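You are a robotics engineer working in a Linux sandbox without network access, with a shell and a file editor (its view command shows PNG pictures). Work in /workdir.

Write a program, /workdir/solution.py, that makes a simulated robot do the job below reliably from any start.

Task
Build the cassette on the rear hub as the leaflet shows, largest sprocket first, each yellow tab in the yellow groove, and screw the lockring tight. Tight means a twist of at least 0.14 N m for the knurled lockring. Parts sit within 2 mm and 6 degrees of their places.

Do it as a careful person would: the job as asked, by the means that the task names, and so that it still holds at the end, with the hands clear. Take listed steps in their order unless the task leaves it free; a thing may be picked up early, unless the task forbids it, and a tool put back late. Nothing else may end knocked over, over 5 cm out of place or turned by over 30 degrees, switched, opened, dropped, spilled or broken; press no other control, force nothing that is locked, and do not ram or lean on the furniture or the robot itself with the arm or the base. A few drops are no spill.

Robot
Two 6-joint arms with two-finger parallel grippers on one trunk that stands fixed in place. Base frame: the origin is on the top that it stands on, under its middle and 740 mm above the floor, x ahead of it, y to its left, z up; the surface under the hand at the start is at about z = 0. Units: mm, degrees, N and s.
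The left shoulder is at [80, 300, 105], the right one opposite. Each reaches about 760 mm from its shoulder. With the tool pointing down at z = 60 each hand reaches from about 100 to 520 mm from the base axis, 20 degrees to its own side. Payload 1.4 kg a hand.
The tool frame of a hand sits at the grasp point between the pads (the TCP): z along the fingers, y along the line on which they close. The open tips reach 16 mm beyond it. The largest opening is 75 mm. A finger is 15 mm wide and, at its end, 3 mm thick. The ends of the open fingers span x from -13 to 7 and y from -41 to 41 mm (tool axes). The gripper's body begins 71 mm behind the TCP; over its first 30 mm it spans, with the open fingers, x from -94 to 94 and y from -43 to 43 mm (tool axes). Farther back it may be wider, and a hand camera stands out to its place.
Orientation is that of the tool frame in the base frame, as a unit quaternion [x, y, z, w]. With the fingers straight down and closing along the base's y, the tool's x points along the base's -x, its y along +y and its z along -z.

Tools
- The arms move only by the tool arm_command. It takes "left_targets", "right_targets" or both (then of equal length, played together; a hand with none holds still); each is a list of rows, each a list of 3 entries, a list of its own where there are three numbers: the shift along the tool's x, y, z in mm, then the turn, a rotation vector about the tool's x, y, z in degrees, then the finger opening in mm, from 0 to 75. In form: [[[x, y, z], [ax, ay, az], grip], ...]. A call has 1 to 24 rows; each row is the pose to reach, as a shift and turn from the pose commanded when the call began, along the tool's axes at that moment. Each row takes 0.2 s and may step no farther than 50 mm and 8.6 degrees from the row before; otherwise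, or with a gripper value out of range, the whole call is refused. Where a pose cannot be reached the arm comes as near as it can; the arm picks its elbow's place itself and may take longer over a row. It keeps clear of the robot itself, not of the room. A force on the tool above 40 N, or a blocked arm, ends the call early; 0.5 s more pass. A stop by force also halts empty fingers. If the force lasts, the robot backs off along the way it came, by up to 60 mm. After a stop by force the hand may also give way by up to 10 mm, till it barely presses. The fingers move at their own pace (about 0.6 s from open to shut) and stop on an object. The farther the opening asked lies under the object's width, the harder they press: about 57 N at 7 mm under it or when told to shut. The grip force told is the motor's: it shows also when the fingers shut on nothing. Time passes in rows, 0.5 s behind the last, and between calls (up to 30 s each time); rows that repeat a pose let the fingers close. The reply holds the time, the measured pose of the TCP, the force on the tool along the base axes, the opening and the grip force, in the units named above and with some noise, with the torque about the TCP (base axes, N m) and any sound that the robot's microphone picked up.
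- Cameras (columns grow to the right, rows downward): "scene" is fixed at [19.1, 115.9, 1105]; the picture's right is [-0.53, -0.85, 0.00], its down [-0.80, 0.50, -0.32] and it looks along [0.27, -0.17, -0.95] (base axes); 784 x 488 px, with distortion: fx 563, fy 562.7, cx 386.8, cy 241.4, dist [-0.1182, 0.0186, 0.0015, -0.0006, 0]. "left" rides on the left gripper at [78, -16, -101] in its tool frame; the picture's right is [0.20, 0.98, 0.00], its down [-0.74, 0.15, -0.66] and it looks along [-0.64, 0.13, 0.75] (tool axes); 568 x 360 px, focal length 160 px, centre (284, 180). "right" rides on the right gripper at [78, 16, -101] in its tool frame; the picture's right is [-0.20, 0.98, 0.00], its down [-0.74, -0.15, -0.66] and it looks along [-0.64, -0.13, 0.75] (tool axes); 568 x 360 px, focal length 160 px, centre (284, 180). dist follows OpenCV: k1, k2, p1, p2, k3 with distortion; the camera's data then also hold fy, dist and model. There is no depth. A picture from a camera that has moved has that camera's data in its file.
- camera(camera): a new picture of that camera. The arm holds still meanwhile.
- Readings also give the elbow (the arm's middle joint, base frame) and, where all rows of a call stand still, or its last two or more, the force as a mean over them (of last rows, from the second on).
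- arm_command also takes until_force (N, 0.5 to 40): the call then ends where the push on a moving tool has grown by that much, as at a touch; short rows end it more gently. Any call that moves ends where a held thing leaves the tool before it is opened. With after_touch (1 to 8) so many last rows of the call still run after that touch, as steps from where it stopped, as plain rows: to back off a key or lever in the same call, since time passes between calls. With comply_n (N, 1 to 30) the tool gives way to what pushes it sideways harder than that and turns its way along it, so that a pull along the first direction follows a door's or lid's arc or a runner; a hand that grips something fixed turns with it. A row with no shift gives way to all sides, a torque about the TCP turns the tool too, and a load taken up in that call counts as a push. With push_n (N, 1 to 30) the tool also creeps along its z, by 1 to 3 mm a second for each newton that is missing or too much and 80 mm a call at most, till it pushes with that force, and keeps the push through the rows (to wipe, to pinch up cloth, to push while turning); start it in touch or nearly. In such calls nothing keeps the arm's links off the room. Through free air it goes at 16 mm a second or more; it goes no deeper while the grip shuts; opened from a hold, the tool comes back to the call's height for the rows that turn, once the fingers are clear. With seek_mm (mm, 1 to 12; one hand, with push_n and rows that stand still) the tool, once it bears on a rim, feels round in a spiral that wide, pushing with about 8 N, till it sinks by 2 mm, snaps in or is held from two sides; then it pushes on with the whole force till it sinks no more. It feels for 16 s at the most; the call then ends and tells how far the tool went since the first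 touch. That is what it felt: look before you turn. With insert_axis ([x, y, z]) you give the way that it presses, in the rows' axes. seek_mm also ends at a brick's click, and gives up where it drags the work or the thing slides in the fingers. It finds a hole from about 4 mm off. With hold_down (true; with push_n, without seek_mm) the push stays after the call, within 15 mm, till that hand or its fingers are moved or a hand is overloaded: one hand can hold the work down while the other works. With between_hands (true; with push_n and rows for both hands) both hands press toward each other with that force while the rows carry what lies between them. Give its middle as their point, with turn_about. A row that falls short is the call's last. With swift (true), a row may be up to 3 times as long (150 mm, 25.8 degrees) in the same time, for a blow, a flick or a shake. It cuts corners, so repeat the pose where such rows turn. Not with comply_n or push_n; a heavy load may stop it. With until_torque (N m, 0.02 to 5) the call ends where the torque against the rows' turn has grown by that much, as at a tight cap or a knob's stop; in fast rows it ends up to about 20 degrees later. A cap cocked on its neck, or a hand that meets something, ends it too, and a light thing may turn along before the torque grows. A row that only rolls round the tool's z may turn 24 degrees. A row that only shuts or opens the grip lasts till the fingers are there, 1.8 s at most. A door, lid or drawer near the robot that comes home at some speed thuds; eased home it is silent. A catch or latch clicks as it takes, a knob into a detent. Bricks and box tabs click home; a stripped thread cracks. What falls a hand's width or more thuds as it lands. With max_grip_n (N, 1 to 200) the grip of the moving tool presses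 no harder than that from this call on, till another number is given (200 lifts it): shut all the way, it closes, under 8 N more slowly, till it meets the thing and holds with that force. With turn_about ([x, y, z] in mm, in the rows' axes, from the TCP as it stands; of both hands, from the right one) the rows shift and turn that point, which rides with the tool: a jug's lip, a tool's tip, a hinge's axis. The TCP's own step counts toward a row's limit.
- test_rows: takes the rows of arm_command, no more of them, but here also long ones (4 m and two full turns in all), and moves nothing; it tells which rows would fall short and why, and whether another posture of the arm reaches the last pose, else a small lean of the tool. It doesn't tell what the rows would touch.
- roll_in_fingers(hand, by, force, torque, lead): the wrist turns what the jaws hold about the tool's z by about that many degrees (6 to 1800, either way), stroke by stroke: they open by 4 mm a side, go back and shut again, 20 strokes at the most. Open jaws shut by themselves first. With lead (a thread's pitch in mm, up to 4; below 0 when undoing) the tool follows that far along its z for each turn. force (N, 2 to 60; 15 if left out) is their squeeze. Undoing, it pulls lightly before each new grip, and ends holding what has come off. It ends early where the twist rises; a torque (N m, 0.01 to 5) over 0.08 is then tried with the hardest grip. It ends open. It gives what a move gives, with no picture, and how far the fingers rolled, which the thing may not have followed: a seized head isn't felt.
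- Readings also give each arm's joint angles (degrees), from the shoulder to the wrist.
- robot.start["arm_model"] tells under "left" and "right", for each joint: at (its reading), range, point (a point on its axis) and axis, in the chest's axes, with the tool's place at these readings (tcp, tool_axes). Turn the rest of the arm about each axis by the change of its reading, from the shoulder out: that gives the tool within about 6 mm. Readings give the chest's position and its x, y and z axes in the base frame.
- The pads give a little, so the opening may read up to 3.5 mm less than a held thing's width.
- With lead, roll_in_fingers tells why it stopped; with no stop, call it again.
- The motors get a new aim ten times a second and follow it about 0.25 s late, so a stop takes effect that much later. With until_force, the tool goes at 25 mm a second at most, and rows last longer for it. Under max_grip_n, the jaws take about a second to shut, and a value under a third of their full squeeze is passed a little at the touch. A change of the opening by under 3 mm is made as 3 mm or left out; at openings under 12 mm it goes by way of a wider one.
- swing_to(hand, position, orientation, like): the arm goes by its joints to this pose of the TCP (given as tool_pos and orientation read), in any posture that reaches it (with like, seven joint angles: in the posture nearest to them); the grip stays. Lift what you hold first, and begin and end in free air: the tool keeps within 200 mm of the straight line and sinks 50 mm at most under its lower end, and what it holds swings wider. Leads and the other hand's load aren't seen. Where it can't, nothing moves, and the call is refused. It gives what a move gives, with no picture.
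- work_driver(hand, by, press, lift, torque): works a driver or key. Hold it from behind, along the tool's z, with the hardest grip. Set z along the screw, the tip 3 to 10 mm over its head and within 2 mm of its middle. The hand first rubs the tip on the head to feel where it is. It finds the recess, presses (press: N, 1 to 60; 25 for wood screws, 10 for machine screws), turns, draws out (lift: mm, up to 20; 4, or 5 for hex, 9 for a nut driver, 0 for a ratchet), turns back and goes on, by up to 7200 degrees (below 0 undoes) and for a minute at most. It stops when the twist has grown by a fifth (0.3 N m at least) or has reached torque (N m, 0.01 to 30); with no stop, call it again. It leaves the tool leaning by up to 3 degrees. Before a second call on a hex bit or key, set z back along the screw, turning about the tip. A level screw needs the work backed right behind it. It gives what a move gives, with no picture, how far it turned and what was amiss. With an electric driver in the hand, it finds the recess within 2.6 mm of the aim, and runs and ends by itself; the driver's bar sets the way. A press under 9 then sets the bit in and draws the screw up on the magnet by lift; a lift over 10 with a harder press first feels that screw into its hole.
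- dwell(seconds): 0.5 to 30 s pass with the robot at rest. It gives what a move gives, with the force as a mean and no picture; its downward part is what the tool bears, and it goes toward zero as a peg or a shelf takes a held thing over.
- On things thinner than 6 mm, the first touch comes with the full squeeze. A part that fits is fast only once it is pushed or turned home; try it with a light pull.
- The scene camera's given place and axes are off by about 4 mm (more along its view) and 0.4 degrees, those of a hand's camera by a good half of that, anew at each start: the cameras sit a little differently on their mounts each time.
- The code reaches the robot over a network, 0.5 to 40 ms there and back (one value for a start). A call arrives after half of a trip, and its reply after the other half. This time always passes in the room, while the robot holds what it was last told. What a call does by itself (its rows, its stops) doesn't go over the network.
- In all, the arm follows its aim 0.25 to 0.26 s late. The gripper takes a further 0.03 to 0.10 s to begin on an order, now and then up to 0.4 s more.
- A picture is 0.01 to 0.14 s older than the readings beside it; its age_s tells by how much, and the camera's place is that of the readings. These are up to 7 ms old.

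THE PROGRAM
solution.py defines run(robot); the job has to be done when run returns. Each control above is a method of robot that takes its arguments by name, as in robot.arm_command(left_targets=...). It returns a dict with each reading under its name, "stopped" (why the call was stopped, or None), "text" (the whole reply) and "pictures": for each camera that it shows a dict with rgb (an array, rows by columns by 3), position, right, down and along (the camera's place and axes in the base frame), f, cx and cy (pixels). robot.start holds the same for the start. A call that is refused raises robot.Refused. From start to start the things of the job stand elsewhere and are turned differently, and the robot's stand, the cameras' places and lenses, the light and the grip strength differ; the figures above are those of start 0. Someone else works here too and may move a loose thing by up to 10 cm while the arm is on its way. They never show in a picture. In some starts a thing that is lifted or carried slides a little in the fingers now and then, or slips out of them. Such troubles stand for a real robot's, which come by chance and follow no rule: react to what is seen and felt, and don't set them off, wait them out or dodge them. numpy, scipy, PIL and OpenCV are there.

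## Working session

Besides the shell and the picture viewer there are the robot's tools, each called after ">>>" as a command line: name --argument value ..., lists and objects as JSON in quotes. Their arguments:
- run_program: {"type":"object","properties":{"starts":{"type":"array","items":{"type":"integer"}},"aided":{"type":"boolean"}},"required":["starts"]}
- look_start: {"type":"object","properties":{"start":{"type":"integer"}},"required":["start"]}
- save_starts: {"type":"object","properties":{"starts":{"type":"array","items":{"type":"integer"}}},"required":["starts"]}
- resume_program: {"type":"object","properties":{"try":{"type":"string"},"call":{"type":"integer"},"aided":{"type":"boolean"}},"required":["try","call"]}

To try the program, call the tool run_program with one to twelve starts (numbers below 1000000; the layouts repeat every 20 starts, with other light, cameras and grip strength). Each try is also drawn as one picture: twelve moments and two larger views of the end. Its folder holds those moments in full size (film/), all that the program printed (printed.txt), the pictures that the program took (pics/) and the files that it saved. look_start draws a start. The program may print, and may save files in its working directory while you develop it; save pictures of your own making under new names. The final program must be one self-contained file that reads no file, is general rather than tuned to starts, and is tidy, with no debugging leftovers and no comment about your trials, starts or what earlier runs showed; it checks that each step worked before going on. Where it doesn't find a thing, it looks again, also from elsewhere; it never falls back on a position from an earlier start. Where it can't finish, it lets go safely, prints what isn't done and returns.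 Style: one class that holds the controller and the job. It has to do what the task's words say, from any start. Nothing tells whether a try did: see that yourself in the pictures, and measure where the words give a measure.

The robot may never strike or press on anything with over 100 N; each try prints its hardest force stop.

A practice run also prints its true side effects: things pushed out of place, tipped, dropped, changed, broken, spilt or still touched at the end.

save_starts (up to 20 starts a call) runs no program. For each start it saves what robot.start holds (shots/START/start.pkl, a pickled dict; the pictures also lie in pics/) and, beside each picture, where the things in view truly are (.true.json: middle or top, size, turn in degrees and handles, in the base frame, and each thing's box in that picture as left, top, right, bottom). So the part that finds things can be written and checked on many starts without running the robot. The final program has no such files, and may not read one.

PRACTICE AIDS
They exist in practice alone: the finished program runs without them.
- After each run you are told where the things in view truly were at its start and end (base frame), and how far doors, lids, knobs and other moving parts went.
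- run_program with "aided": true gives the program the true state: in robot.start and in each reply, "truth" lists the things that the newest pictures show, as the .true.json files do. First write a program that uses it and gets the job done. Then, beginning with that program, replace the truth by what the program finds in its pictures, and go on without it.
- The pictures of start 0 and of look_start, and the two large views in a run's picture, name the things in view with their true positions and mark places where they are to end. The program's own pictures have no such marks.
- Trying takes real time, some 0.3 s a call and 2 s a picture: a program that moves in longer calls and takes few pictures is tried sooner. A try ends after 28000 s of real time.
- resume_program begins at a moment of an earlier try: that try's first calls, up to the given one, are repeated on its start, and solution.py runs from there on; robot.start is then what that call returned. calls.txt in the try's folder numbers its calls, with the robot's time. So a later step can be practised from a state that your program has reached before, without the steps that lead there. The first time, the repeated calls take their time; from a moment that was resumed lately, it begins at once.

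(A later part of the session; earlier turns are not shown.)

```bash
cd /workdir && sed -n 1,480p src/job.py
```

```text
# The arms.

JOINTS = [0, 1, 3, 4, 5, 6]
FRICTION = (.3, .75, .55, .42, .38, .42)  # degrees by which a moving joint trails its aim
PLAY = np.array([.17, 0, 0, 0, 0, 0])  # degrees by which a link can lie off its motor, either way
MARGIN = np.array([5, 5, 6, 6, 8, 8])  # degrees that a plan keeps from the joints' limits
STIFFNESS = np.array([1.3, 1.3, 1.3, .45, .3, .18])  # N m per degree that a joint lies off its aim
SCATTER = np.array([.16, .12, .4, .16, .14, .14])  # degrees by which a moved joint misses
TIP = pose(6.8, 0, 15)  # the fingers' lowest corner when the hand leans back
BODY = np.array([(x, y, z) for x in (-94, -45, 0, 45, 94) for y in (-50, 0, 50) for z in (-71, -120)])
BOARD, CRUISE = 9, 185  # heights of the board, and of the fingertips on their way
SHOULDER, CAP = -35.7, 7.3  # heights over the top of the splines: where the first sprocket lies, and the axle's bright cap
THREAD_START, THREAD_END = 14.8, 8.3  # and the lockring's top when it is set on, and when it is home
TIGHT = .42  # N m on the wrist's motor: the twist that is asked for, the wrist's friction and a reserve
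SLACK = 6.5  # room between an open finger and the part
PATIENCE = 900  # seconds for one part


def forward(arm, q, part=np.eye(4)):
    """The pose of the tool (or of a part in it) at the joint angles q, and its change per degree of each joint."""
    M, axes, points = np.eye(4), [], []
    for axis, point, angle in zip(arm.axes, arm.points, q - arm.rest):
        axes.append(M[:3, :3] @ axis)
        points.append(apply(M, point))
        turn = pose(0, 0, 0, *axis * angle)
        turn[:3, 3] = point - turn[:3, :3] @ point
        M = M @ turn
    M = M @ arm.flange @ part
    return M, np.vstack([np.radians(np.cross(axes, M[:3, 3] - np.array(points))).T, np.array(axes).T])


def solve(arm, goal, q, margin=2, offset=0):
    """Joint angles for a pose of the tool, and by how much they miss it. Out of reach, the hand leans further."""
    weight, low, high = np.array([1, 1, 1, .7, .7, .7]), arm.limits[:, 0] + margin, arm.limits[:, 1] - margin
    for _ in range(30):
        M, J = forward(arm, q + offset, TIP)
        miss, J = gap(goal @ TIP, M) * weight, J * weight[:, None]
        step = np.linalg.solve(J.T @ J + .001 * np.eye(6), J.T @ miss)
        J = J * ~((q <= low) & (step < 0) | (q >= high) & (step > 0))
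        step = np.linalg.solve(J.T @ J + .001 * np.eye(6), J.T @ miss)
        before, q = q, np.clip(q + step / max(1, abs(step).max() / 20), low, high)
        if abs(q - before).max() < .01:
            break
    return q, norm(miss)


def between(A, B, t):
    M = A @ pose(0, 0, 0, *rvec(inv(A) @ B) * t)
    M[:3, 3] = A[:3, 3] + (B[:3, 3] - A[:3, 3]) * t
    return M


def chain(keys, step, turn):
    """Poses along the straight lines from key to key."""
    poses = []
    for A, B in zip(keys, keys[1:]):
        way = gap(B, A)
        n = int(max(norm(way[:3]) / step, norm(way[3:]) / turn)) + 1
        poses += [between(A, B, k / n) for k in range(1, n + 1)]
    return poses


def hand(lean, x=0, y=0, z=0):
    """The tool's pose with the fingertips at this place, the camera towards +x and the hand leaning that way."""
    return pose(x, y, z, ay=lean) @ pose(ax=180) @ inv(TIP)


def raised(M, height):
    return pose(z=max(0, height - (M @ TIP)[2, 3])) @ M


class Trouble(Exception):
    """A step did not work."""


class Cassette:
    def __init__(self, robot):
        self.robot, self.hub, self.parts, self.stack = robot, hub(), [], []
        for teeth in range(28, 14, -2):
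            self.parts += [sprocket(teeth, 1.8), spacer()]
        self.parts += [sprocket(14, 1.8), sprocket(12, 4.3), lockring()]
        self.things = [self.hub] + self.parts
        self.arms = [self.make_arm(side, robot.start) for side in ('left', 'right')]
        for k, item in enumerate(self.arms + self.things):
            item.slot, item.M, item.last, item.home, item.tried = slice(6 * k, 6 * k + 6), None, None, None, []
        self.doubt = np.zeros((6 * k + 6, 6 * k + 6))
        for arm in self.arms:
            joints = inv(forward(arm, arm.q)[1])
            self.doubt[arm.slot, arm.slot] = joints @ spread(5, 5, 5, 3, 3, 3) @ joints.T

    # Moving.

    def make_arm(self, side, start):
        model, chest = start['arm_model'][side], pose(*start['chest position'])
        axes = np.array(model['axis'])[JOINTS]
        arm = Bag(side=side, axes=axes / norm(axes, axis=1)[:, None], points=apply(chest, model['point'])[JOINTS],
                  rest=np.array(model['at'])[JOINTS], limits=np.array(model['range'])[JOINTS],
                  flange=chest @ pose(*model['tcp'], *rvec(np.array(model['tool_axes']).T)), offset=np.zeros(6), grip=75,
                  held=None, astray=False, lag=np.c_[np.zeros(6), FRICTION], lag_doubt=np.tile(spread(.3, .15), (6, 1, 1)))
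        arm.limits[2, 0] = 42  # a straighter elbow follows its aim badly
        arm.q = arm.rest
        self.read(arm, start)
        arm.aim = arm.motors
        view = make_view(start['pictures'][side])
        tool = inv(view.pose) @ self.tool(arm)
        arm.mount = inv(search(view, tool, finger_edges(arm.width), spread(4, 4, 4, .3, .3, .3)).M)
        return arm

    def read(self, arm, reply):
        side = arm.side
        told = pose(*reply[side + '_tool_pos'], *Rotation.from_quat(reply[side + '_orientation']).as_rotvec(degrees=True))
        arm.motors = solve(arm, told, np.array(reply[side + '_joint angles'])[JOINTS], -30)[0]
        arm.q = np.clip(arm.q, arm.motors - PLAY, arm.motors + PLAY)
        arm.width, self.clock = reply[side + '_width'], reply['clock']

    def tool(self, arm):
        """Where the tool is believed to be."""
        return forward(arm, arm.q + arm.offset)[0]

    def command(self, arm, aims, **options):
        origin, before = inv(forward(arm, arm.aim)[0]), arm.q
        rows = [six(origin @ forward(arm, aim)[0]).tolist() for aim in aims]
        reply = self.robot.arm_command(**{arm.side + '_targets': [[row[:3], row[3:], arm.grip] for row in rows]}, **options)
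        for aim in aims:
            arm.q = np.clip(arm.q, aim - arm.lag @ [1, 1] - PLAY, aim - arm.lag @ [1, -1] + PLAY)
        self.read(arm, reply)
        cut = reply['stopped'] or 'out of reach' in reply['text']
        arm.aim = arm.motors if cut else aims[-1]
        travel = abs(arm.q - before)
        self.loosen(arm, *.01 + 1.2 * np.tanh(travel / 30) + np.minimum(travel, [.15, 0, 0, 0, .15, .15]))
        arm.lag_doubt += spread(.025 + .008 * travel.max(), .01 + .004 * travel.max())
        if cut:
            arm.lag[:, 0], arm.lag_doubt[:, 0, 0], arm.astray = 0, .5, True
        if arm.held and arm.width < arm.held_width - 4:
            arm.held.last, arm.held = self.tool(arm) @ arm.hold, None
            raise Trouble('it slipped out of the fingers')
        return not cut

    def play(self, arm, path, free=True, **options):
        """Follow a list of joint angles; False if stopped. A moving joint is led by what its friction holds it back,
        and a still one is aimed at the middle of its friction, where it stays put. After a stop the robot's aim is
        known only roughly, till a long move in free air shows it."""
        aims, mark, way, far = [arm.aim], arm.q, np.zeros(6), free and abs(path[-1] - arm.q).max() > 10
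        for q in path:
            moving = abs(q - mark) > .02
            way, mark = np.where(moving, np.sign(q - mark), way), np.where(moving, q, mark)
            if not free:
                way = np.clip((q - arm.q) / .15, -1, 1)
            aim = q + arm.lag[:, 0] + (arm.lag[:, 1] + PLAY) * way + (arm.motors - arm.q) * (1 - abs(way))
            aim = np.clip(aim, arm.limits[:, 0] + .3, arm.limits[:, 1] - .3)
            step = gap(forward(arm, aim)[0], forward(arm, aims[-1])[0])
            aims += list(np.linspace(aims[-1], aim, int(max(norm(step[:3]) / 42, norm(step[3:]) / 7.5)) + 2)[1:])
        for k in range(1, len(aims), 24):
            if not self.command(arm, aims[k:k + 24], **options):
                return False
        if arm.astray and far:
            self.note('resync', arm.motors + arm.lag[:, 1] * way - arm.aim)
            arm.aim, arm.lag[:, 0], arm.astray = arm.motors + arm.lag[:, 1] * way, 0, False
            return True
        for j in np.flatnonzero(way * free):
            h = np.array([1, way[j]])
            gain = arm.lag_doubt[j] @ h / (h @ arm.lag_doubt[j] @ h + SCATTER[j] ** 2)
            arm.lag[j] = np.clip(arm.lag[j] + gain * np.clip(q[j] + PLAY[j] * way[j] - arm.motors[j], -.7, .7), (-.8, .1), (.8, 1.2))
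            arm.lag_doubt[j] -= np.outer(gain, h @ arm.lag_doubt[j])
        return True

    def follow(self, arm, goals, **options):
        path = [arm.q]
        for goal in goals:
            path.append(solve(arm, goal, path[-1], offset=arm.offset)[0])
        return self.play(arm, path[1:], **options)

    def go(self, arm, *goals, step=30, **options):
        """Move the tool along straight lines, easing off at the end."""
        poses = chain([self.tool(arm), *goals], step, 6)
        if step > 6:
            poses[-1:] = [between(([self.tool(arm)] + poses)[-2], poses[-1], t) for t in (.65, .9, 1)]
        return self.follow(arm, poses, **options)

    def travel(self, arm, goal):
        """Move the tool over the hub's height to the goal; False if stopped."""
        here = self.tool(arm)
        direct = all(self.clearance(M) > 40 for M in chain([here, goal], 20, 10)) and not arm.held
        low = max((here @ TIP)[2, 3], (goal @ TIP)[2, 3], 60)
        return self.go(arm, *(raised(M, low if direct else CRUISE) for M in (here, goal)), goal)

    def approach(self, arm, goal):
        if not self.travel(arm, goal):
            raise Trouble('the way was blocked')

    def settle(self, arm, goal, part, within):
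        """Bring a part (pose in the tool) within these bounds of the goal, by those joints that are worth their scatter."""
        axes, resting = np.kron(np.eye(2), goal[:3, :3].T) / np.array(within)[:, None], False
        for tries in range(14):
            M, J = forward(arm, arm.q + arm.offset, part)
            miss, J = axes @ gap(goal, M), axes @ J
            best, step = .8 * miss @ miss, None
            for use in product((0, 1), repeat=6):
                K = J * use
                x = np.linalg.solve(K.T @ K + .05 * np.eye(6), K.T @ miss)
                cost = norm(miss - K @ x) ** 2 + norm(.4 * SCATTER * K) ** 2
                if cost < best:
                    best, step = cost, x
            if abs(miss).max() < 1 + tries / 20 or step is None or abs(step).max() > 5:
                if resting:
                    break
                resting = self.play(arm, [arm.q])
            else:
                resting = not self.play(arm, [arm.q + step * share for share in (.2, .6, 1)])

    def jaws(self, arm, opening, force=200):
        arm.grip, arm.held = float(np.clip(opening, 0, 75)), None
        self.command(arm, [arm.aim] * (6 if opening < arm.width else 4), max_grip_n=force)

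    def post(self, arm, x, y, z, lean=0):
        return pose(x, y, az=bearing(arm.points[0, :2] - (x, y))) @ hand(lean, z=z)

    def park(self, arm):
        goal = self.post(arm, arm.points[0, 0] + 170, arm.points[0, 1] * 1.35, CRUISE)
        if norm(gap(goal, self.tool(arm))[:3]) > 40:
            self.travel(arm, goal)

    def clearance(self, tool):
        """How far the hand keeps from the hub and its sprockets."""
        points = apply(tool, np.vstack([BODY, finger_corners(60, 1), finger_corners(60, -1)]))
        if self.hub.M is None:
            return points[:, 2].min() - 130
        x, y, z = apply(inv(self.hub.M), points).T
        return np.maximum(np.hypot(x, y) - 60, z - 9).min()

    # Seeing. One Kalman filter holds the joints' unknown offsets and the poses of all things.

    def loosen(self, item, *sigmas):
        self.doubt[item.slot, item.slot] += spread(*sigmas)

    def put(self, thing, M, *sigmas, like=None):
        """Believe that the thing is at M, either on its own or fixed to another thing."""
        thing.M = M
        self.doubt[thing.slot] = self.doubt[like.slot] if like else 0
        self.doubt[:, thing.slot] = self.doubt[:, like.slot] if like else 0
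        self.loosen(thing, *sigmas)

    def lose(self, *things):
        for thing in things:
            thing.last, thing.M = thing.M, None

    def on_hub(self, part):
        return part.M is not None and part is not self.hub and part.M[2, 3] > 90

    def in_sight(self, view, thing):
        """The thing's edges that neither the hub nor what is on it hides."""
        rows, eye = thing.edges, view.pose[:3, 3]
        if thing is self.hub:
            front = bearing(apply(inv(thing.M), eye))
            flanges = [arc(29.5, front + np.r_[45:131:12, -45:-131:-12], z=z, wall=2.2) for z in (-41.4, -94.1)]
            rows = np.vstack([rows, *flanges, arc(8.5, front + np.arange(-84, 85, 6), LIGHT, z=CAP)])
        if self.hub.M is None:
            return rows
        points, eye = apply(inv(self.hub.M) @ thing.M, rows[:, :3]), apply(inv(self.hub.M), eye)
        seen = np.ones(len(rows), bool)
        discs = [(17, z - 3) for z in range(-120, 4, 4)] + [(29.5, -44), (29.5, -97)]
        for r, z in discs + [(part.radius, part.M[2, 3] - self.hub.M[2, 3]) for part in self.parts if part is not thing and self.on_hub(part)]:
            t = ((z - points[:, 2]) / (eye[2] - points[:, 2]))[:, None]
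            inside = norm(points[:, :2] * (1 - t) + t * eye[:2], axis=1) < r + 1
            seen &= ~inside | (points[:, 2] > z - .5) | (r == 17) & (rows[:, 12] == YELLOW[2]) & (thing is self.hub)
        return rows[seen]

    def worth(self, view, thing):
        """About how much the picture can tell of the thing."""
        P = apply(inv(view.pose) @ thing.M, self.in_sight(view, thing)[:, :3])
        if len(P) < 20 or (view.pose[2, 3] - thing.M[2, 3]) < .3 * norm(P, axis=1).min():
            return 0
        free = (sample(view.free, project(view, P)[None])[0] > .99) & (P[:, 2] > 20)
        return (free * (100 / norm(P, axis=1)) ** 2).sum() * (free.sum() > (25 if thing in self.stack else .3 * len(thing.edges)))

    def locate(self, arm, view, thing, start=None, least=.5):
        """Fit the thing in the picture and correct all beliefs by it; None if it is not where it should be."""
        guess, edges = inv(view.pose) @ thing.M, self.in_sight(view, thing)
        H = np.zeros((6, len(self.doubt)))
        H[:, arm.slot], H[:, thing.slot] = -forward(arm, arm.q + arm.offset, inv(self.tool(arm)) @ thing.M)[1], np.eye(6)
        H = np.kron(np.eye(2), thing.M[:3, :3].T) @ H
        ray = np.r_[inv(guess)[:3, 3], 0, 0, 0]
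        S = H @ self.doubt @ H.T + .003 ** 2 * np.outer(ray, ray) + spread(*[.001 * norm(ray)] * 3, .2, .2, .2)
        fit = search(view, guess, edges, S) if start is None else refine(view, start, edges, guess, S)
        self.note('fit', thing, fit)
        if fit.score < least or fit.surprise > 30:
            return None
        gain = self.doubt @ H.T @ inv(S)
        self.doubt -= gain @ (S - fit.cov) @ gain.T
        for _ in range(1 + (norm(fit.step) > 3)):
            change = gain @ six(inv(thing.M) @ view.pose @ fit.M)
            for item in self.arms:
                item.offset = item.offset + change[item.slot]
            for item in self.things:
                item.M = None if item.M is None else nudged(item.M, change[item.slot])
            view.pose = self.tool(arm) @ arm.mount
        return fit

    def look(self, arm, target=None):
        """Take a picture and fit what the hand holds, the target and the best landmarks."""
        view = make_view(self.robot.camera(camera=arm.side)['pictures'][arm.side])
        view.pose, view.found, camera = self.tool(arm) @ arm.mount, [], inv(arm.mount)
        for points in finger_corners(arm.width, 1), finger_corners(arm.width, -1), list(product((-35, 25), (-65, 65), (-55, -110))):
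            view.free[patch(view, apply(camera, points), 2)] = 0
        self.note('picture', arm, view)
        if arm.held:
            self.see_held(arm, view)
        covered = [part for k, part in enumerate(self.stack[:-1]) if k and (part.kind == 'spacer' or k < len(self.stack) - 2)]
        worth = {thing: self.worth(view, thing) * (.4 if thing.kind == 'spacer' else 1)
                 for thing in self.things if thing.M is not None and thing not in covered}
        marks = sorted((thing for thing in worth if worth[thing] > 6), key=worth.get, reverse=True)[:6]
        view.found = self.locate_all(arm, view, marks + [target] * (target not in marks + [None]))
        self.note('looked', arm, view)
        return view

    def locate_all(self, arm, view, things):
        """Fit these things one after another. If they disagree, the first may be a tooth off or have been moved: begin with another."""
        def beliefs():
            return self.doubt.copy(), [each.offset for each in self.arms], [thing.M for thing in self.things]

        def believe(doubt, offsets, poses):
            self.doubt, (self.arms[0].offset, self.arms[1].offset) = doubt.copy(), offsets
            view.pose = self.tool(arm) @ arm.mount
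            for thing, M in zip(self.things, poses):
                thing.M = M

        before, outcomes = beliefs(), []
        for k in range(min(3, len(things)) or 1):
            believe(*before)
            fits = {thing: fit for thing in things[k:] + things[:k] if (fit := self.locate(arm, view, thing))}
            outcomes.append((sum(fit.score - fit.surprise / 40 for fit in fits.values()), [*fits], beliefs()))
            if sum(fit.surprise < 12 for fit in fits.values()) > .6 * len(things):
                break
        _, found, after = max(outcomes, key=lambda outcome: outcome[0])
        believe(*after)
        return found

    def see_held(self, arm, view):
        """Find the held part between the fingers, also if it has slid."""
        guess, edges, axes = inv(arm.mount) @ arm.hold, arm.held.edges, np.kron(np.eye(2), arm.hold[:3, :3])
        fit, slid = (search(view, guess, edges, axes.T @ cov @ axes) for cov in (spread(.7, .3, .7, 1, 2, 1), spread(4, 1, 4, 3, 8, 5)))
        self.note('held', arm.held, fit, slid)
        fit = slid if slid.score > fit.score + .06 else fit
        arm.hold, view.hold_score = arm.mount @ fit.M, fit.score
        rim, bore = (apply(fit.M, circle(r, 24, z=-arm.held.thick / 2)[:, :3]) for r in (arm.held.radius + 1, 16))
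        view.free[patch(view, rim, 2) & (~patch(view, bore, -1) | (arm.held.kind == 'lockring'))] = 0

    def spot(self, arm, view, things):
        """Search the whole picture for those of these things whose place is not known. A part that has been
        seen before may have fallen since, and then lies lower or aslant."""
        found, lost = [], [thing for thing in dict.fromkeys(things) if thing.M is None]
        for thing in {thing.name: thing for thing in lost}.values():
            far = 550 if thing is self.hub else self.hub.M[0, 3] + 150 - thing.radius * (thing.last is None)
            for M in candidates(view, thing, 7 if thing.kind == 'spacer' else 3, far):
                fit = identify(view, thing, M, 1 if view.found else 3)
                found.append((fit.score, thing.name, fit, True))
                if thing.last is not None and thing is not self.hub and fit.score < .9 and self.is_vacant(view, thing, M):
                    fit = max((identify(view, thing, T, 2.5) for T in fallen(view, thing, M)), key=lambda fit: fit.score)
                    found.append((fit.score - .08, thing.name, fit, False))
                self.note('candidate', thing, M, found[-1][2], 0)
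        for merit, name, fit, level in sorted(found, key=lambda entry: -entry[0]):
            thing, M = next((thing for thing in lost if thing.name == name and thing.M is None), None), view.pose @ fit.M
            if thing and merit > .56 and self.is_vacant(view, thing, M):
                z = thing.rest if level else min(thing.rest, BOARD + thing.thick, thing.thick, key=lambda z: abs(z - M[2, 3]))
                if thing.last is None or tilt_of(M) < 2.5 and abs(M[2, 3] - z) < 3:
                    self.put(thing, pose(*M[:2, 3], z, az=yaw_of(M)), 50, 50, .15, .1, .1, 20)
                else:
                    self.put(thing, M, 50, 50, 4, 6, 6, 20)
                if self.locate(arm, view, thing, fit.M):
                    view.found.append(thing)
                    thing.home = thing.M if thing.home is None else thing.home
                    self.note('spotted', thing)
                else:
                    thing.M = None

    def is_vacant(self, view, thing, M):
        """Whether no known thing shows at this place. A fallen part may overlap another."""
        eye = view.pose[:3, 3]
        for other in self.things:
            if other.M is not None:
                seen = eye + (M[:3, 3] - eye) * ((other.M[2, 3] - eye[2]) / (M[2, 3] - eye[2]) if other.M[2, 3] < 90 else 1)
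                room = .8 * max(other.radius, thing.radius) if thing.last is None else 10 if other in view.found else 20
                if norm(other.M[:3, 3] - seen) < room:
                    return False
        return True

    def perches(self, part):
        """Poses in which the part can lie askew on top of the splines."""
        return [self.hub.M @ pose(az=a) @ pose(t / 4, z=max(part.seat, part.thick) - t / 12, ay=t) @ pose(az=-a)
                for t in (4, 14, 24, 34) for a in range(0, 360, 45)]

    def spot_on_hub(self, view, part, least):
        """Search for the part on the splines: in its place, where it joins the stack, or stuck above it.
        A spacer that still shows has no sprocket on it."""
        def fit_at(thing):
            return search(view, inv(view.pose) @ thing.M, self.in_sight(view, thing), spread(.4, .4, 2, 1, 1, 1.5))

        bare = any(top.kind == 'spacer' and fit_at(top).score > .3 for top in self.stack[-1:])
        self.put(part, self.hub.M @ pose(z=part.seat), .2, .2, .2, .1, .1, 1, like=self.hub)
        fit = fit_at(part)
        self.note('released', part, fit, bare)
        if fit.score < .65 and not bare:
            guesses = [self.hub.M @ pose(z=z) for z in np.arange(part.seat + 5, part.thick, 5)] + self.perches(part)
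            other = max((identify(view, part, M, 2.5) for M in guesses), key=lambda fit: fit.score)
            self.note('other', other.score, six(inv(self.hub.M) @ view.pose @ other.M))
            fit = other if other.score > max(fit.score, .5) else fit
        off, seen = gap(view.pose @ fit.M, part.M), fit.score > least and not bare
        if seen and norm(off[:2]) < 1.2 and off[2] < 1.8 and norm(off[3:5]) < 4:
            self.stack.append(part)
        elif seen and self.is_stuck(part, view.pose @ fit.M):
            self.put(part, view.pose @ fit.M, 1, 1, 1, 2, 2, 2, like=self.hub)
        else:
            part.M = None

    def is_stuck(self, part, M):
        x, y, z = apply(inv(self.hub.M), M[:3, 3])
        return np.hypot(x, y) < 3 and z < part.thick - 2 and tilt_of(M) < 12

    def spot_askew(self, views, part):
        """Search for the part on top of the splines, or hanging from their edge. The views have to agree on it."""
        def fit_at(view, M):
            guess = inv(view.pose) @ M
            turn = part.kind == 'sprocket' and tab_angle(view, guess) or 0
            fit = search(view, guess @ pose(az=turn), part.edges, spread(2, 2, 2.5, 4, 4, 4))
            eye = inv(fit.M)[:3, 3]
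            return Bag(M=view.pose @ fit.M, score=fit.score if abs(eye[2]) > .17 * norm(eye) else 0)

        hanging = [self.hub.M @ pose(az=a) @ pose(15, ay=t) @ pose(16, z=1, az=-a) for t in (32, 44, 56, 68) for a in range(0, 360, 20)]
        votes = []
        for view in views:
            for fit in sorted((fit_at(view, M) for M in self.perches(part) + hanging), key=lambda fit: -fit.score)[:5]:
                fits = sorted((fit_at(other, fit.M) for other in views), key=lambda fit: -fit.score)
                votes.append((np.average([fit.score for fit in fits], weights=(1, 2, 1)), fits[0].M))
        merit, M = max(votes, key=lambda vote: vote[0])
        self.note('askew', part, merit, M)
        if merit > .45:
            self.put(part, M, 1.5, 1.5, 1.5, 3, 3, 3, like=self.hub)

    def peer(self, x, y, height, turn=0, other=False):
        """Look at a place with the hand on that side, or with the other one."""
        arm, idle = self.arms[::1 if (y > 0) != other else -1]
        goal = pose(x, y, az=turn) @ pose(-x, -y) @ self.post(arm, x, y, height)
        self.park(idle)
        self.jaws(arm, 75)
        self.travel(arm, goal if self.clearance(goal) > 25 else raised(goal, CRUISE))
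        return arm, self.look(arm)

    def survey(self, wanted, places, height):
        """Look from one place after another until all these things are found."""
        for x, y in places:
            if any(thing.M is None for thing in wanted):
                self.spot(*self.peer(x, y, height), [self.hub] if self.hub.M is None else wanted + self.parts)

    def find_hub(self):
        self.survey([self.hub], product((300, 230, 370), (-130, 130, -10, -280, 280)), CRUISE)
        if self.hub.M is None:
            raise Trouble('the hub was not found')
        for part in self.stack:
            self.put(part, self.hub.M @ pose(z=part.seat), .2, .2, .2, .1, .1, 1, like=self.hub)
        if not self.stack:
            self.scan(self.parts)

    def scan(self, parts):
        """Look all over the board for these parts."""
        steps = *product((-100, 10), (-260, -130, 130, 260)), *product((50, -50), (-320, -200, 200, 320))
        self.survey(parts, self.hub.M[:2, 3] + steps, 80)

    def find(self, part):
        """Look for the part where it was last seen, and then all over the board."""
        if part.last is not None:
            hub, last, views = self.hub.M[:2, 3], part.last[:2, 3], []
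            for way in (-60, False), (60, False), (0, True):
                if part.M is None and norm(last - hub) < 60:
                    views.append(self.peer(*hub, CRUISE + 15, *way)[1])
                    self.spot_on_hub(views[-1], part, .5)
            if part.M is None and views:
                self.spot_askew(views, part)
            self.survey([part], last + ((-40, 0), (-20, 70), (-20, -70), (-110, 0)), 80)
```

```bash
cd /workdir && sed -n 481,960p src/job.py
```

```text
        self.scan([part])
        if part.M is None:
            raise Trouble('it was not found')

    # Picking up.

    def grips(self, part):
        """The ways to take the part, with their costs. A part that is too wide for the jaws is taken between a tooth
        of its bore and its rim, with the fingertips hardly showing below it."""
        wide, keyed = part.radius > 36, part.kind == 'sprocket'
        width, tilt = (part.radius - 16, 20) if wide else (2 * part.radius, 14 if part.thick < 4 else 10 * keyed)
        turns = range(-140, 181, 40) if wide else range(-170, 181, 10) if keyed else range(-90, 91, 10)

        def grip(yaw, side, lean, depth):
            h, slope = depth - part.thick / 2, np.tan(np.radians(lean))
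            return pose(az=yaw) @ hand(lean, (min(h / slope, 11.5) - h * slope) / 2, side * (part.radius + 16) / 2, -depth)

        for arm, turn, side, lean in product(self.arms, turns, (1, -1) if wide else (0,), (10, *range(14, 43, 2))):
            to_part, to_hub = (bearing(arm.points[0] - thing.M[:3, 3]) for thing in (part, self.hub))
            to_hub = wrap(to_hub - yaw_of(self.hub.M))
            if keyed:
                yaw = at_hub = turn + 90 * side
                dip = min((-100, -62, -20, 20, 62, 100), key=lambda a: abs(a - turn))
            else:
                yaw, at_hub, dip = turn - yaw_of(part.M) + (yaw_of(self.hub.M) if part.kind == 'spacer' else to_part), to_hub, to_hub
            full = part.thick + (1.3 + lean / 50 if wide else 2.5 if part.thick < 4 else .3 if keyed else -.5)
            tips = apply(part.M @ grip(yaw, side, lean, full) @ TIP, [(0, -width / 2, 0), (0, width / 2, 0)])
            along = abs(wrap(yaw + yaw_of(part.M) - yaw_of(self.hub.M), 180))
            floor = part.rest - part.thick if part.kind == 'spacer' and along > 45 else BOARD
            depth = full - np.clip(floor - tips[:, 2].min(), 0, full - part.thick + .3)
            askew = abs(wrap(yaw + yaw_of(part.M) - to_part)) + abs(wrap(at_hub - to_hub))
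            cost = abs(lean - 14) + .05 * askew + .02 * norm(arm.points[0] - part.M[:3, 3]) + 3 * part.tried.count((arm, turn, side))
            cost += 10 * (full - depth) + keyed * min(((turn - dip) / 15) ** 2 + (dip / 45) ** 2, 6)
            cost += (keyed and not wide) * max(0, along - 20) / 4  # the fingers may shut on the rails of its rest
            direct = depth > 2 + .9 * wide and abs(turn) <= (60 if keyed and not wide else 100)
            yield Bag(arm=arm, part=part, wide=wide, width=width, tilt=tilt, below=depth - part.thick, turn=dip, direct=direct,
                      frame=pose(az=yaw - at_hub + dip), grip=grip(yaw, side, lean, depth), cost=cost, way=(arm, turn, side), lean=lean)

    def plan(self, part):
        """The cheapest grip that has room and can put the part on the hub, or else back on its rest."""
        plans = sorted(self.grips(part), key=lambda plan: plan.cost)
        for direct, plan in product((True, False), plans):
            if plan.direct >= direct and self.has_room(plan) and self.reaches(plan.arm, part.M @ plan.grip, elbow=8):
                goals = [self.top(plan) @ pose(z=z, ay=t) @ inv(plan.frame) @ plan.grip for z, t in ((0, 8 * plan.wide), (12, plan.tilt))]
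                if (self.reaches(plan.arm, *goals) if direct else self.resting(plan.arm, part, plan.grip) is not None) and self.allowed(plan.arm, part.M @ plan.grip):
                    plan.direct = direct
                    part.tried.append(plan.way)
                    return plan
        self.lose(part)
        raise Trouble('no grip reaches it')

    def resting(self, arm, part, grip):
        """The part's pose on its rest, turned no more than this arm and grip need; None if out of reach."""
        for turn in sorted(range(-160, 181, 20), key=abs):
            place = part.home @ pose(az=turn)
            if self.reaches(arm, place @ grip) and self.clearance(place @ grip) > 5:
                return place

    def reaches(self, arm, *goals, elbow=0, offset=0):
        return all(solve(arm, goal, arm.rest, MARGIN + np.eye(6)[2] * elbow, offset)[1] < .5 for goal in goals)

    def allowed(self, arm, goal):
        """Whether the robot lets the hand come this near to its own body."""
        inwards = (arm.points[0] - goal[:3, 3]) * [1, 1, 0]
        goals = raised(self.tool(arm), CRUISE), raised(goal, CRUISE), pose(*8 * inwards / norm(inwards) - [0, 0, 5]) @ goal
        origin = inv(forward(arm, arm.aim)[0])
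        rows = [six(origin @ forward(arm, solve(arm, goal, arm.rest, offset=arm.offset)[0])[0]).tolist() for goal in goals]
        return 'row 3' not in self.robot.test_rows(**{arm.side + '_targets': [[row[:3], row[3:], 60] for row in rows]})['text']

    def has_room(self, plan):
        """Whether the hand and its open fingers fit there."""
        tool, high = plan.part.M @ plan.grip, self.on_hub(plan.part)
        if self.clearance(tool) < 5 and not high or norm((tool @ plan.arm.mount)[:2, 3] - plan.arm.points[0, :2]) < 105:
            return False
        solids = [(other.M, other.radius + 2, 1) for other in self.parts if other is not plan.part and other.M is not None and (high or other not in self.stack)]
        points = [(x, side * (plan.width / 2 + SLACK + y), z) for side in (-1, 1) for z, back, thick in ((15, -5.6, 2.5), (5, -12, 3.6))
                  for x in np.linspace(back, 7, 5) for y in (0, thick)]
        for M, radius, top in solids + [(self.hub.M, 9, 8.5), (self.hub.M, 17.6, 0)]:
            x, y, z = apply(inv(M) @ tool, points).T
            if ((np.hypot(x, y) < radius) & (z < top)).any():
                return False
        return True

    def below(self, plan, hold):
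        """How far the fingertip that is nearer to the part's middle stands out under it."""
        tips = apply(inv(hold), [finger_corners(plan.width, side)[0] for side in (-1, 1)])
        return -plan.part.thick - (tips[norm(tips[:, :2], axis=1).argmin(), 2] if plan.wide else tips[:, 2].mean())

    def watch(self, arm, part):
        """Look at a part that should be in plain sight, and tell how far the fingers reach under it."""
        if not any(part in self.look(arm, part).found for _ in range(2)):
            self.lose(part)
            raise Trouble('it was not where it had been seen')
        return inv(self.tool(arm)) @ part.M

    def pick(self, plan):
        arm, part, within = plan.arm, plan.part, .5 if plan.wide else 1
        self.park(self.arms[arm is self.arms[0]])
        arm.grip = opening = min(75, plan.width + 2 * SLACK)
        self.approach(arm, part.M @ pose(z=30 if self.on_hub(part) else 50) @ plan.grip)
        for _ in range(3):
            for height, step in (10, 20), (0, 4):
                self.watch(arm, part)
                self.go(arm, part.M @ pose(z=height) @ plan.grip, step=step)
            self.watch(arm, part)
            self.settle(arm, part.M, inv(plan.grip), (1.6, 1.6, .1 + .4 * within, 1, 1, 2.5))
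            part.home = part.M if part.last is None else part.home
            self.jaws(arm, plan.width - 10)
            self.loosen(part, 1.5, 1.5, .25, .7, .7, 2)
            aslant = tilt_of(part.M) > 2
            if aslant:
                self.loosen(part, 0, 0, 1, 2, 2, 0)
            hold = self.watch(arm, part)
            below = self.below(plan, hold)
            self.note('gripped', part, plan, below)
            exact = abs(below - plan.below) < within
            enough = exact or aslant and below > .6 - part.thick and self.resting(arm, part, plan.grip) is not None
            if enough and abs(arm.width - plan.width + 1) < 3.5:
                arm.held, arm.hold, arm.held_width, part.M, plan.direct = part, hold, arm.width, None, plan.direct and exact
                return self.go(arm, pose(z=15) @ self.tool(arm), step=5)
            self.jaws(arm, opening)
            self.loosen(part, 1, 1, .25, .3, .3, 1)
        raise Trouble('the grip was not good')

    def lay(self, arm):
        """Put the held part back on its rest."""
        part = arm.held
        place = self.resting(arm, part, inv(arm.hold))
        place = part.home if place is None else place
        self.travel(arm, pose(z=30) @ place @ inv(arm.hold))
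        self.look(arm)
        self.go(arm, pose(z=.5) @ place @ inv(arm.hold), step=4)
        self.jaws(arm, arm.width + 13)
        part.last = place

    def withdraw(self, arm):
        """Put back what the hand holds, open it and lift it."""
        if arm.held:
            self.lay(arm)
        elif arm.grip < arm.width - 2:
            self.jaws(arm, arm.width + 9)
        tool = self.tool(arm)
        goal = raised(tool, CRUISE if self.clearance(tool) < 10 else 60)
        if goal[2, 3] > tool[2, 3] + 10:
            self.go(arm, goal, step=10)

    # Taking a wide part off the top of the hub, where its bore has no room for a finger.

    def face_grip(self, part, a, flip, slope=0):
        """The tool, in the part's frame, holding its rim by the faces; with a slope, the part is tipped up about its far edge."""
        return pose(az=a) @ pose(-part.radius, ay=-slope) @ pose(2 * part.radius + 3, z=-part.thick / 2, ay=-90) @ pose(az=90 * flip)

    def plan_salvage(self, part):
        """The steepest face grip in reach, and the nearest way to slide the part from it onto its rest or that of a larger one."""
        def serves(arm, tool, lift):
            goals = tool @ pose(z=-30), tool, pose(z=lift) @ tool
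            return self.reaches(arm, *goals, offset=arm.offset) and self.allowed(arm, goals[0])

        homes, seen = [other.home for other in [part, *self.stack[::-1]] if other.kind == 'sprocket'][:2], []
        takes = [(arm, flip, self.face_grip(part, a, flip)) for arm, flip, a in product(self.arms, (1, -1), range(0, 360, 15))]
        takes.sort(key=lambda take: (part.M @ take[2])[2, 2] - norm((part.M @ take[2] - self.hub.M)[:2, 3]) / 100 + .3 * part.tried.count(take[:2]))
        for arm, flip, grip in takes:
            if (arm, flip) not in seen and (part.M @ grip)[2, 2] < .1 and serves(arm, part.M @ grip, 90):
                seen.append((arm, flip))
                ways = [Bag(arm=arm, grip=grip, home=home, slope=slope, put=home @ self.face_grip(part, a, flip, slope))
                        for home, slope, a in product(homes, (25, 35, 45), range(0, 360, 20))]
                for plan in sorted(ways, key=lambda plan: 4 * plan.slope + norm(gap(plan.put, part.M @ grip)[3:]) + 30 * (plan.home is not part.home)):
                    if self.clearance(plan.put) > 10 and serves(arm, plan.put, 170):
                        part.tried.append((arm, flip))
                        return plan
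        self.lose(part)
        raise Trouble('no grip reaches it')

    def salvage(self, part):
        plan = self.plan_salvage(part)
        self.note('salvage', part, plan)
        arm = plan.arm
        for each in self.arms:
            self.park(each)
        arm.grip, start = 16, self.tool(arm)
        for share in (.6, 1):
            self.approach(arm, between(start, pose(z=55) @ part.M @ plan.grip @ pose(z=-30), share))
            self.look(arm, self.hub)
        self.go(arm, part.M @ plan.grip @ pose(z=-22), step=10)
        self.look(arm, self.hub)
        self.settle(arm, part.M @ plan.grip @ pose(z=-20), np.eye(4), (2, 1.2, 2, 3, 3, 3))
        self.go(arm, part.M @ plan.grip, step=5)
        self.look(arm, self.hub)
        self.jaws(arm, 0)
        self.lose(part)
        rim = apply(inv(plan.grip), circle(part.radius, 24)[:, :3])
        lifted, above = (pose(z=self.hub.M[2, 3] + 25 - apply(M, rim)[:, 2].min()) @ M for M in (self.tool(arm), plan.put))
        carried = self.go(arm, lifted, step=8) and self.look(arm, self.hub) and self.go(arm, above, pose(z=40) @ plan.put, step=20)
        if carried:
            self.look(arm)
            self.go(arm, plan.put, step=6)
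            part.last = part.home = plan.home
        self.jaws(arm, 2 * (2 * part.radius - 12) * np.tan(np.radians(plan.slope)) - 16)
        back = self.tool(arm) @ pose(z=-30)
        self.go(arm, back, raised(back, CRUISE + 30), step=15)
        self.look(arm)
        self.park(arm)
        self.survey([part], plan.home[:2, 3] + ((-40, 0), (-70, 0)), 80)
        if part.M is None:
            part.last = self.hub.M

    # Threading a part onto the splines.

    def top(self, plan):
        """The frame on top of the splines whose x points to the side that the part is tipped to."""
        return self.hub.M @ pose(az=plan.turn)

    def underside(self, plan):
        """The middle of the held part's underside, in the tool."""
        return plan.arm.hold @ plan.frame @ pose(z=-plan.part.thick)

    def over(self, plan, out, across, z, tilt, yaw=0, roll=0):
        """The tool's pose that puts the held part there."""
        return self.top(plan) @ pose(out, across, z, roll, tilt) @ pose(az=yaw) @ inv(self.underside(plan))

    def where(self, plan):
        return six(inv(self.top(plan)) @ self.tool(plan.arm) @ self.underside(plan))

    def guide(self, plan, keys, step=1.5):
        return self.follow(plan.arm, chain([self.over(plan, *key) for key in keys], step, 2), free=False)

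    def press(self, plan, *keys):
        """Lead the held part through these places (out, across, z, tilt, yaw) while it bears inwards and down with these forces."""
        arm, q, path = plan.arm, plan.arm.q, []
        for *place, inwards, down in keys:
            q = solve(arm, self.over(plan, *place), q, offset=arm.offset)[0]
            lever = np.degrees(forward(arm, q + arm.offset, self.underside(plan))[1][:3]) / 1000
            path.append(q - self.top(plan)[:3, :3] @ [inwards, 0, down] @ lever / STIFFNESS)
        return self.play(arm, path, free=False)

    def land(self, plan, out, across):
        """Lower the tipped part at this place by the shoulder alone, till the low side of its bore is beside the splines."""
        arm, low = plan.arm, plan.tilt / 8 * plan.wide
        q = solve(arm, self.over(plan, out, across, plan.tilt / 5, plan.tilt), arm.q, offset=arm.offset)[0] + arm.offset
        lift = np.eye(6)[1] / forward(arm, q, self.underside(plan))[1][2, 1]
        start = forward(arm, q + 4 * lift, self.underside(plan))[0]
        self.go(arm, start @ inv(self.underside(plan)), step=4)
        self.look(arm, self.hub)
        self.settle(arm, start, self.underside(plan), (1, .8, 2, 2, 2, 1))
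        for extra in (0, 1.5, 3):
            if self.where(plan)[2] > low + 1.8:
                self.play(arm, [arm.q - lift * (self.where(plan)[2] - low + extra) * n / 4 for n in range(1, 5)], free=False)

    def hook(self, plan, side):
        """Pull the tipped part's bore against the splines, sweep it sideways and rock it till the teeth mesh, and
        level it as far as the fingers allow. Tells whether it then stays centred."""
        arm, tilt, k = plan.arm, plan.tilt, plan.tilt / 20
        out, across = (3.5, 2.5 * side) if plan.wide else (4.5, 0)
        self.land(plan, out, across)
        z = 3.5 * k if plan.wide else .3 if plan.part.kind == 'sprocket' else -1
        self.press(plan, *np.linspace((*self.where(plan)[:2], z, tilt, 0, 0, 1), (2 * k, across, z, tilt, 0, 3, 1.7), 4))
        if plan.part.kind == 'sprocket':
            self.press(plan, *[(1.5 * k, v * side, .85 * z, tilt, 1.5 * (-1) ** (n // 2), 3, 1.7) for n, v in enumerate(np.linspace(2, -2.5, 8))])
            self.press(plan, *[(k, v * side, .6 * z, tilt, yaw, 3, 1.7) for v, yaw in ((-1.3, 1.5), (0, 1.5), (1.5, -1.5), (.7, -1), (0, 0))])
            below = self.below(plan, arm.hold)
            z, end = (below - .7, np.clip(4.4 + 1.8 * below, 5.5, 7.5)) if plan.wide else (0, tilt / 2)
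            self.press(plan, *np.linspace((k, 0, k, tilt, 0, 2.5, 1.7), (0, 0, z, end, 0, 2.5, 1.7), 6))
            for roll in (4 * side, -6 * side, 0):
                self.look(arm, self.hub)
                self.note('level', self.where(plan)[:5])
                out, across, _, askew, *_ = self.where(plan)
                doubtful = plan.wide and roll == 4 * side and out > -2.5 and (out < -.6 or abs(across) > .7 or abs(askew) > 1.5)
                if out < .4 and not doubtful or not roll:
                    break
                self.press(plan, *[(0, 0, z + abs(r) / 4, end, 0, r, 2.5, 1.7) for r in roll * np.array([.5, 1, 1, .5, 0, -.5, -1, -1, -.5, 0, .15, 0])])
            k, tilt = 0, end
        if not plan.wide:
            self.press(plan, *np.linspace((k, 0, z, tilt, 0, 2.5, 1.7), (0, 0, -2.5, 0, 0, 1.5, 1.7), 6), (0, 0, -3.5, 0, 0, 0, 1.7), (0, 0, -4, 0, 0, 0, 1.7))
            self.look(arm, self.hub)
        out, across, z, roll, tilt, _ = self.where(plan)
        self.note('hooked', self.where(plan), 'p%.1f' % self.below(plan, arm.hold))
        if plan.wide:
            return -1 < out < .4 and abs(across) < 1.3 and z < 2.2 and abs(roll) < 3.5 and tilt < 9
        return z < -1.3 and np.hypot(out, across) < 2

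    def bring(self, plan):
        """Carry the held part over the hub and look at both."""
        arm = plan.arm
        self.approach(arm, self.over(plan, 0, 0, 32, 0))
        self.go(arm, self.over(plan, 0, 0, 28, plan.tilt))
        if not any({self.hub, *self.stack} & {*self.look(arm, self.hub).found} for _ in range(2)):
            self.lose(self.hub, *self.stack)
            raise Trouble('the hub was not where it had been seen')
        if plan.wide and not .6 < self.below(plan, arm.hold) < 3.2:
            raise Trouble('it has slid in the fingers')
        self.go(arm, self.over(plan, plan.tilt / 20, 0, 14, plan.tilt), step=10)

    def mount(self, plan):
        arm, part = plan.arm, plan.part
        self.bring(plan)
        for side in (1, -1, 1, -1):
            if self.hook(plan, side):
                break
            out, across, z, _, tilt, _ = self.where(plan)
            self.guide(plan, [(out, across, z, tilt), (out, across, 5, tilt), (2, across, 8, plan.tilt)], 3)
        else:
            raise Trouble('its teeth did not mesh')
        floor = part.seat - part.thick + self.below(plan, arm.hold)
        _, across, z, *_ = self.where(plan)
        if not plan.wide and floor < z - 3:
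            self.go(arm, self.over(plan, 0, across, floor + 1, 0), step=4, free=False)
        self.release(arm, 22)

    def release(self, arm, height):
        """Let the held part go on the hub, and see where it has got to."""
        part = arm.held
        self.jaws(arm, arm.width + 9)
        self.go(arm, raised(self.tool(arm), self.hub.M[2, 3] + height), step=8)
        part.last = self.hub.M
        self.spot_on_hub(self.look(arm, self.hub), part, .4)

    def tamp(self, part):
        """Push a part that is stuck on the splines down to its place with both fingertips."""
        arm, idle = sorted(self.arms, key=lambda arm: norm(arm.points[0] - self.hub.M[:3, 3]))

        def goal(z, lean):
            return self.post(arm, *self.hub.M[:3, 3] + [0, 0, z], lean)

        lean = next((lean for lean in range(14, 40, 2) if self.reaches(arm, goal(15, lean))), 40)
        self.lose(part)
        self.park(idle)
        arm.grip = 38
        self.approach(arm, goal(15, lean))
        self.look(arm, self.hub)
        self.settle(arm, goal(5, lean), np.eye(4), (1, 1, 2, 2, 2, 4))
        self.go(arm, goal(part.seat - 3, lean), step=4, until_force=15)
        self.go(arm, goal(22, lean), step=8)
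        self.spot_on_hub(self.look(arm, self.hub), part, .4)

    # Screwing the lockring.

    def set_on(self, plan):
        """Set the lockring flat on its thread."""
        arm = plan.arm
        self.bring(plan)
        self.look(arm, self.hub)
        self.settle(arm, self.top(plan) @ pose(z=12), self.underside(plan), (.5, .5, 2, 1, 1, 5))
        self.press(plan, *np.linspace((0, 0, 11, 0, 0, 0, 0), (0, 0, 7, 0, 0, 0, 1), 5))
        self.release(arm, 0)

    def strokes(self, arm, ring):
        """The tool's poses, from the lockring's top, along the widest clockwise stroke that the arm can make."""
        middle = bearing(apply(inv(self.hub.M), arm.points[0]))
        for swing, lean in product((42, 36, 30, 24, 18), range(14, 37, 2)):
            poses = [pose(az=middle + a) @ hand(lean, 3, 0, -5.5) for a in np.arange(swing, -swing - 1, -6)]
            if self.reaches(arm, *(self.hub.M @ pose(z=z) @ M for M in (poses[0], poses[-1]) for z in (ring.seat, THREAD_END))):
                return poses
        raise Trouble('the arm cannot turn it')

    def screw(self, ring):
        """Turn the lockring stroke by stroke till it bears on the cassette, and tighten it."""
        arm, idle = sorted(self.arms, key=lambda arm: norm(arm.points[0] - self.hub.M[:3, 3]))
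        poses, opening = self.strokes(arm, ring), 2 * ring.radius + 12
        swing, whole = 6 * (len(poses) - 1), True
        self.note('strokes', swing, round(180 - tilt_of(poses[0])))
        self.park(idle)
        arm.grip = opening
        self.approach(arm, self.hub.M @ pose(z=ring.seat + 15) @ poses[0])
        for turned in range(0, 12 * 360, swing):
            if not any(ring in self.look(arm, ring).found for _ in range(2)) or turned > 900 and ring.seat > THREAD_START - .8:
                self.lose(self.stack.pop())
                raise Trouble('it is not on its thread')
            ring.seat = max(THREAD_END, ring.M[2, 3] - self.hub.M[2, 3])
            path = [self.hub.M @ pose(z=ring.seat) @ M for M in poses]
            if (abs(gap(path[0], self.tool(arm))[:3]) > (2.5, 2.5, 1)).any():
                self.settle(arm, path[0], np.eye(4), (2, 2, .8, 2, 2, 4))
            twist = self.twist(arm) if ring.seat < THREAD_END + (1 if whole else 2) else 0
            self.note('stroke', ring, turned, twist)
            if twist > TIGHT:
                return self.jaws(arm, opening)
            self.jaws(arm, 0, 20)
            whole = self.follow(arm, path[1:], until_torque=.15)
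            self.jaws(arm, opening)
            self.follow(arm, path[-2::-1] if whole else chain([self.tool(arm), path[0]], 5, 6))
            ring.M = pose(z=-swing / 400 * whole) @ ring.M
            self.loosen(ring, 0, 0, .2, 0, 0, 0)
        raise Trouble('it did not get tight')

    def twist(self, arm):
        """Grip the lockring hard and wind up the wrist; tells the twist that the lockring withstands."""
        self.jaws(arm, 0)
        clockwise = -np.sign(forward(arm, arm.q)[1][5, 5])
        for _ in range(6):
            aim = np.r_[arm.aim[:5], arm.motors[5] + 3.4 * clockwise]
            self.command(arm, [(arm.aim + aim) / 2, aim, aim])
            twist = (arm.aim[5] - arm.motors[5]) * clockwise * STIFFNESS[5]
            if not .6 * TIGHT < twist < TIGHT:
                break
        self.command(arm, [arm.motors])
        return twist

    # The job.

    def advance(self, part):
        """Do the next thing that brings the part nearer to its place; tells whether it is finished."""
        for arm in self.arms:
            self.withdraw(arm)
        if self.hub.M is None:
            self.find_hub()
        if part.M is None:
            self.find(part)
        if part not in self.stack:
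            if self.on_hub(part) and self.is_stuck(part, part.M):
                self.tamp(part)
            elif self.on_hub(part) and part.radius > 36:
                self.salvage(part)
            else:
                plan = self.plan(part)
                self.note('plan', part, plan)
                self.pick(plan)
                if plan.direct:
                    (self.set_on if part.kind == 'lockring' else self.mount)(plan)
        if part.kind == 'lockring' and part in self.stack:
            self.screw(part)
        return part in self.stack

    def attempt(self, step, *arguments):
        """What the step tells, or None if it does not work."""
        try:
            return step(*arguments)
        except (Trouble, self.robot.Refused, ValueError) as trouble:
            print(f'Trouble: {trouble}.')

    def fit(self, part):
        """Keep on with the part till it is finished, or till there is no more hope; tells which."""
        part.seat = THREAD_START if part.kind == 'lockring' else (self.stack[-1].seat if self.stack else SHOULDER) + part.thick
        deadline = self.clock + PATIENCE
        return any(self.clock < deadline and self.attempt(self.advance, part) for _ in range(14))

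    def stand_back(self, arm):
        self.withdraw(arm)
        self.park(arm)
        return True

    def build(self):
        for part in self.parts[len(self.stack):]:
            if part.kind == 'spacer':
                spacers = [other for other in self.parts if other.kind == 'spacer' and other not in self.stack]
                part = min(spacers, key=lambda other: -other.M[1, 3] if other.M is not None else 1e9)
            if not self.fit(part):
                print(f'Not done: the {part.name} and all that comes after it. The lockring is not tight.')
                break
        else:
            print('The cassette is built and the lockring is tight.')
        for arm in self.arms:
            any(self.attempt(self.stand_back, arm) for _ in range(3))

    def note(self, *what):
        pass
```

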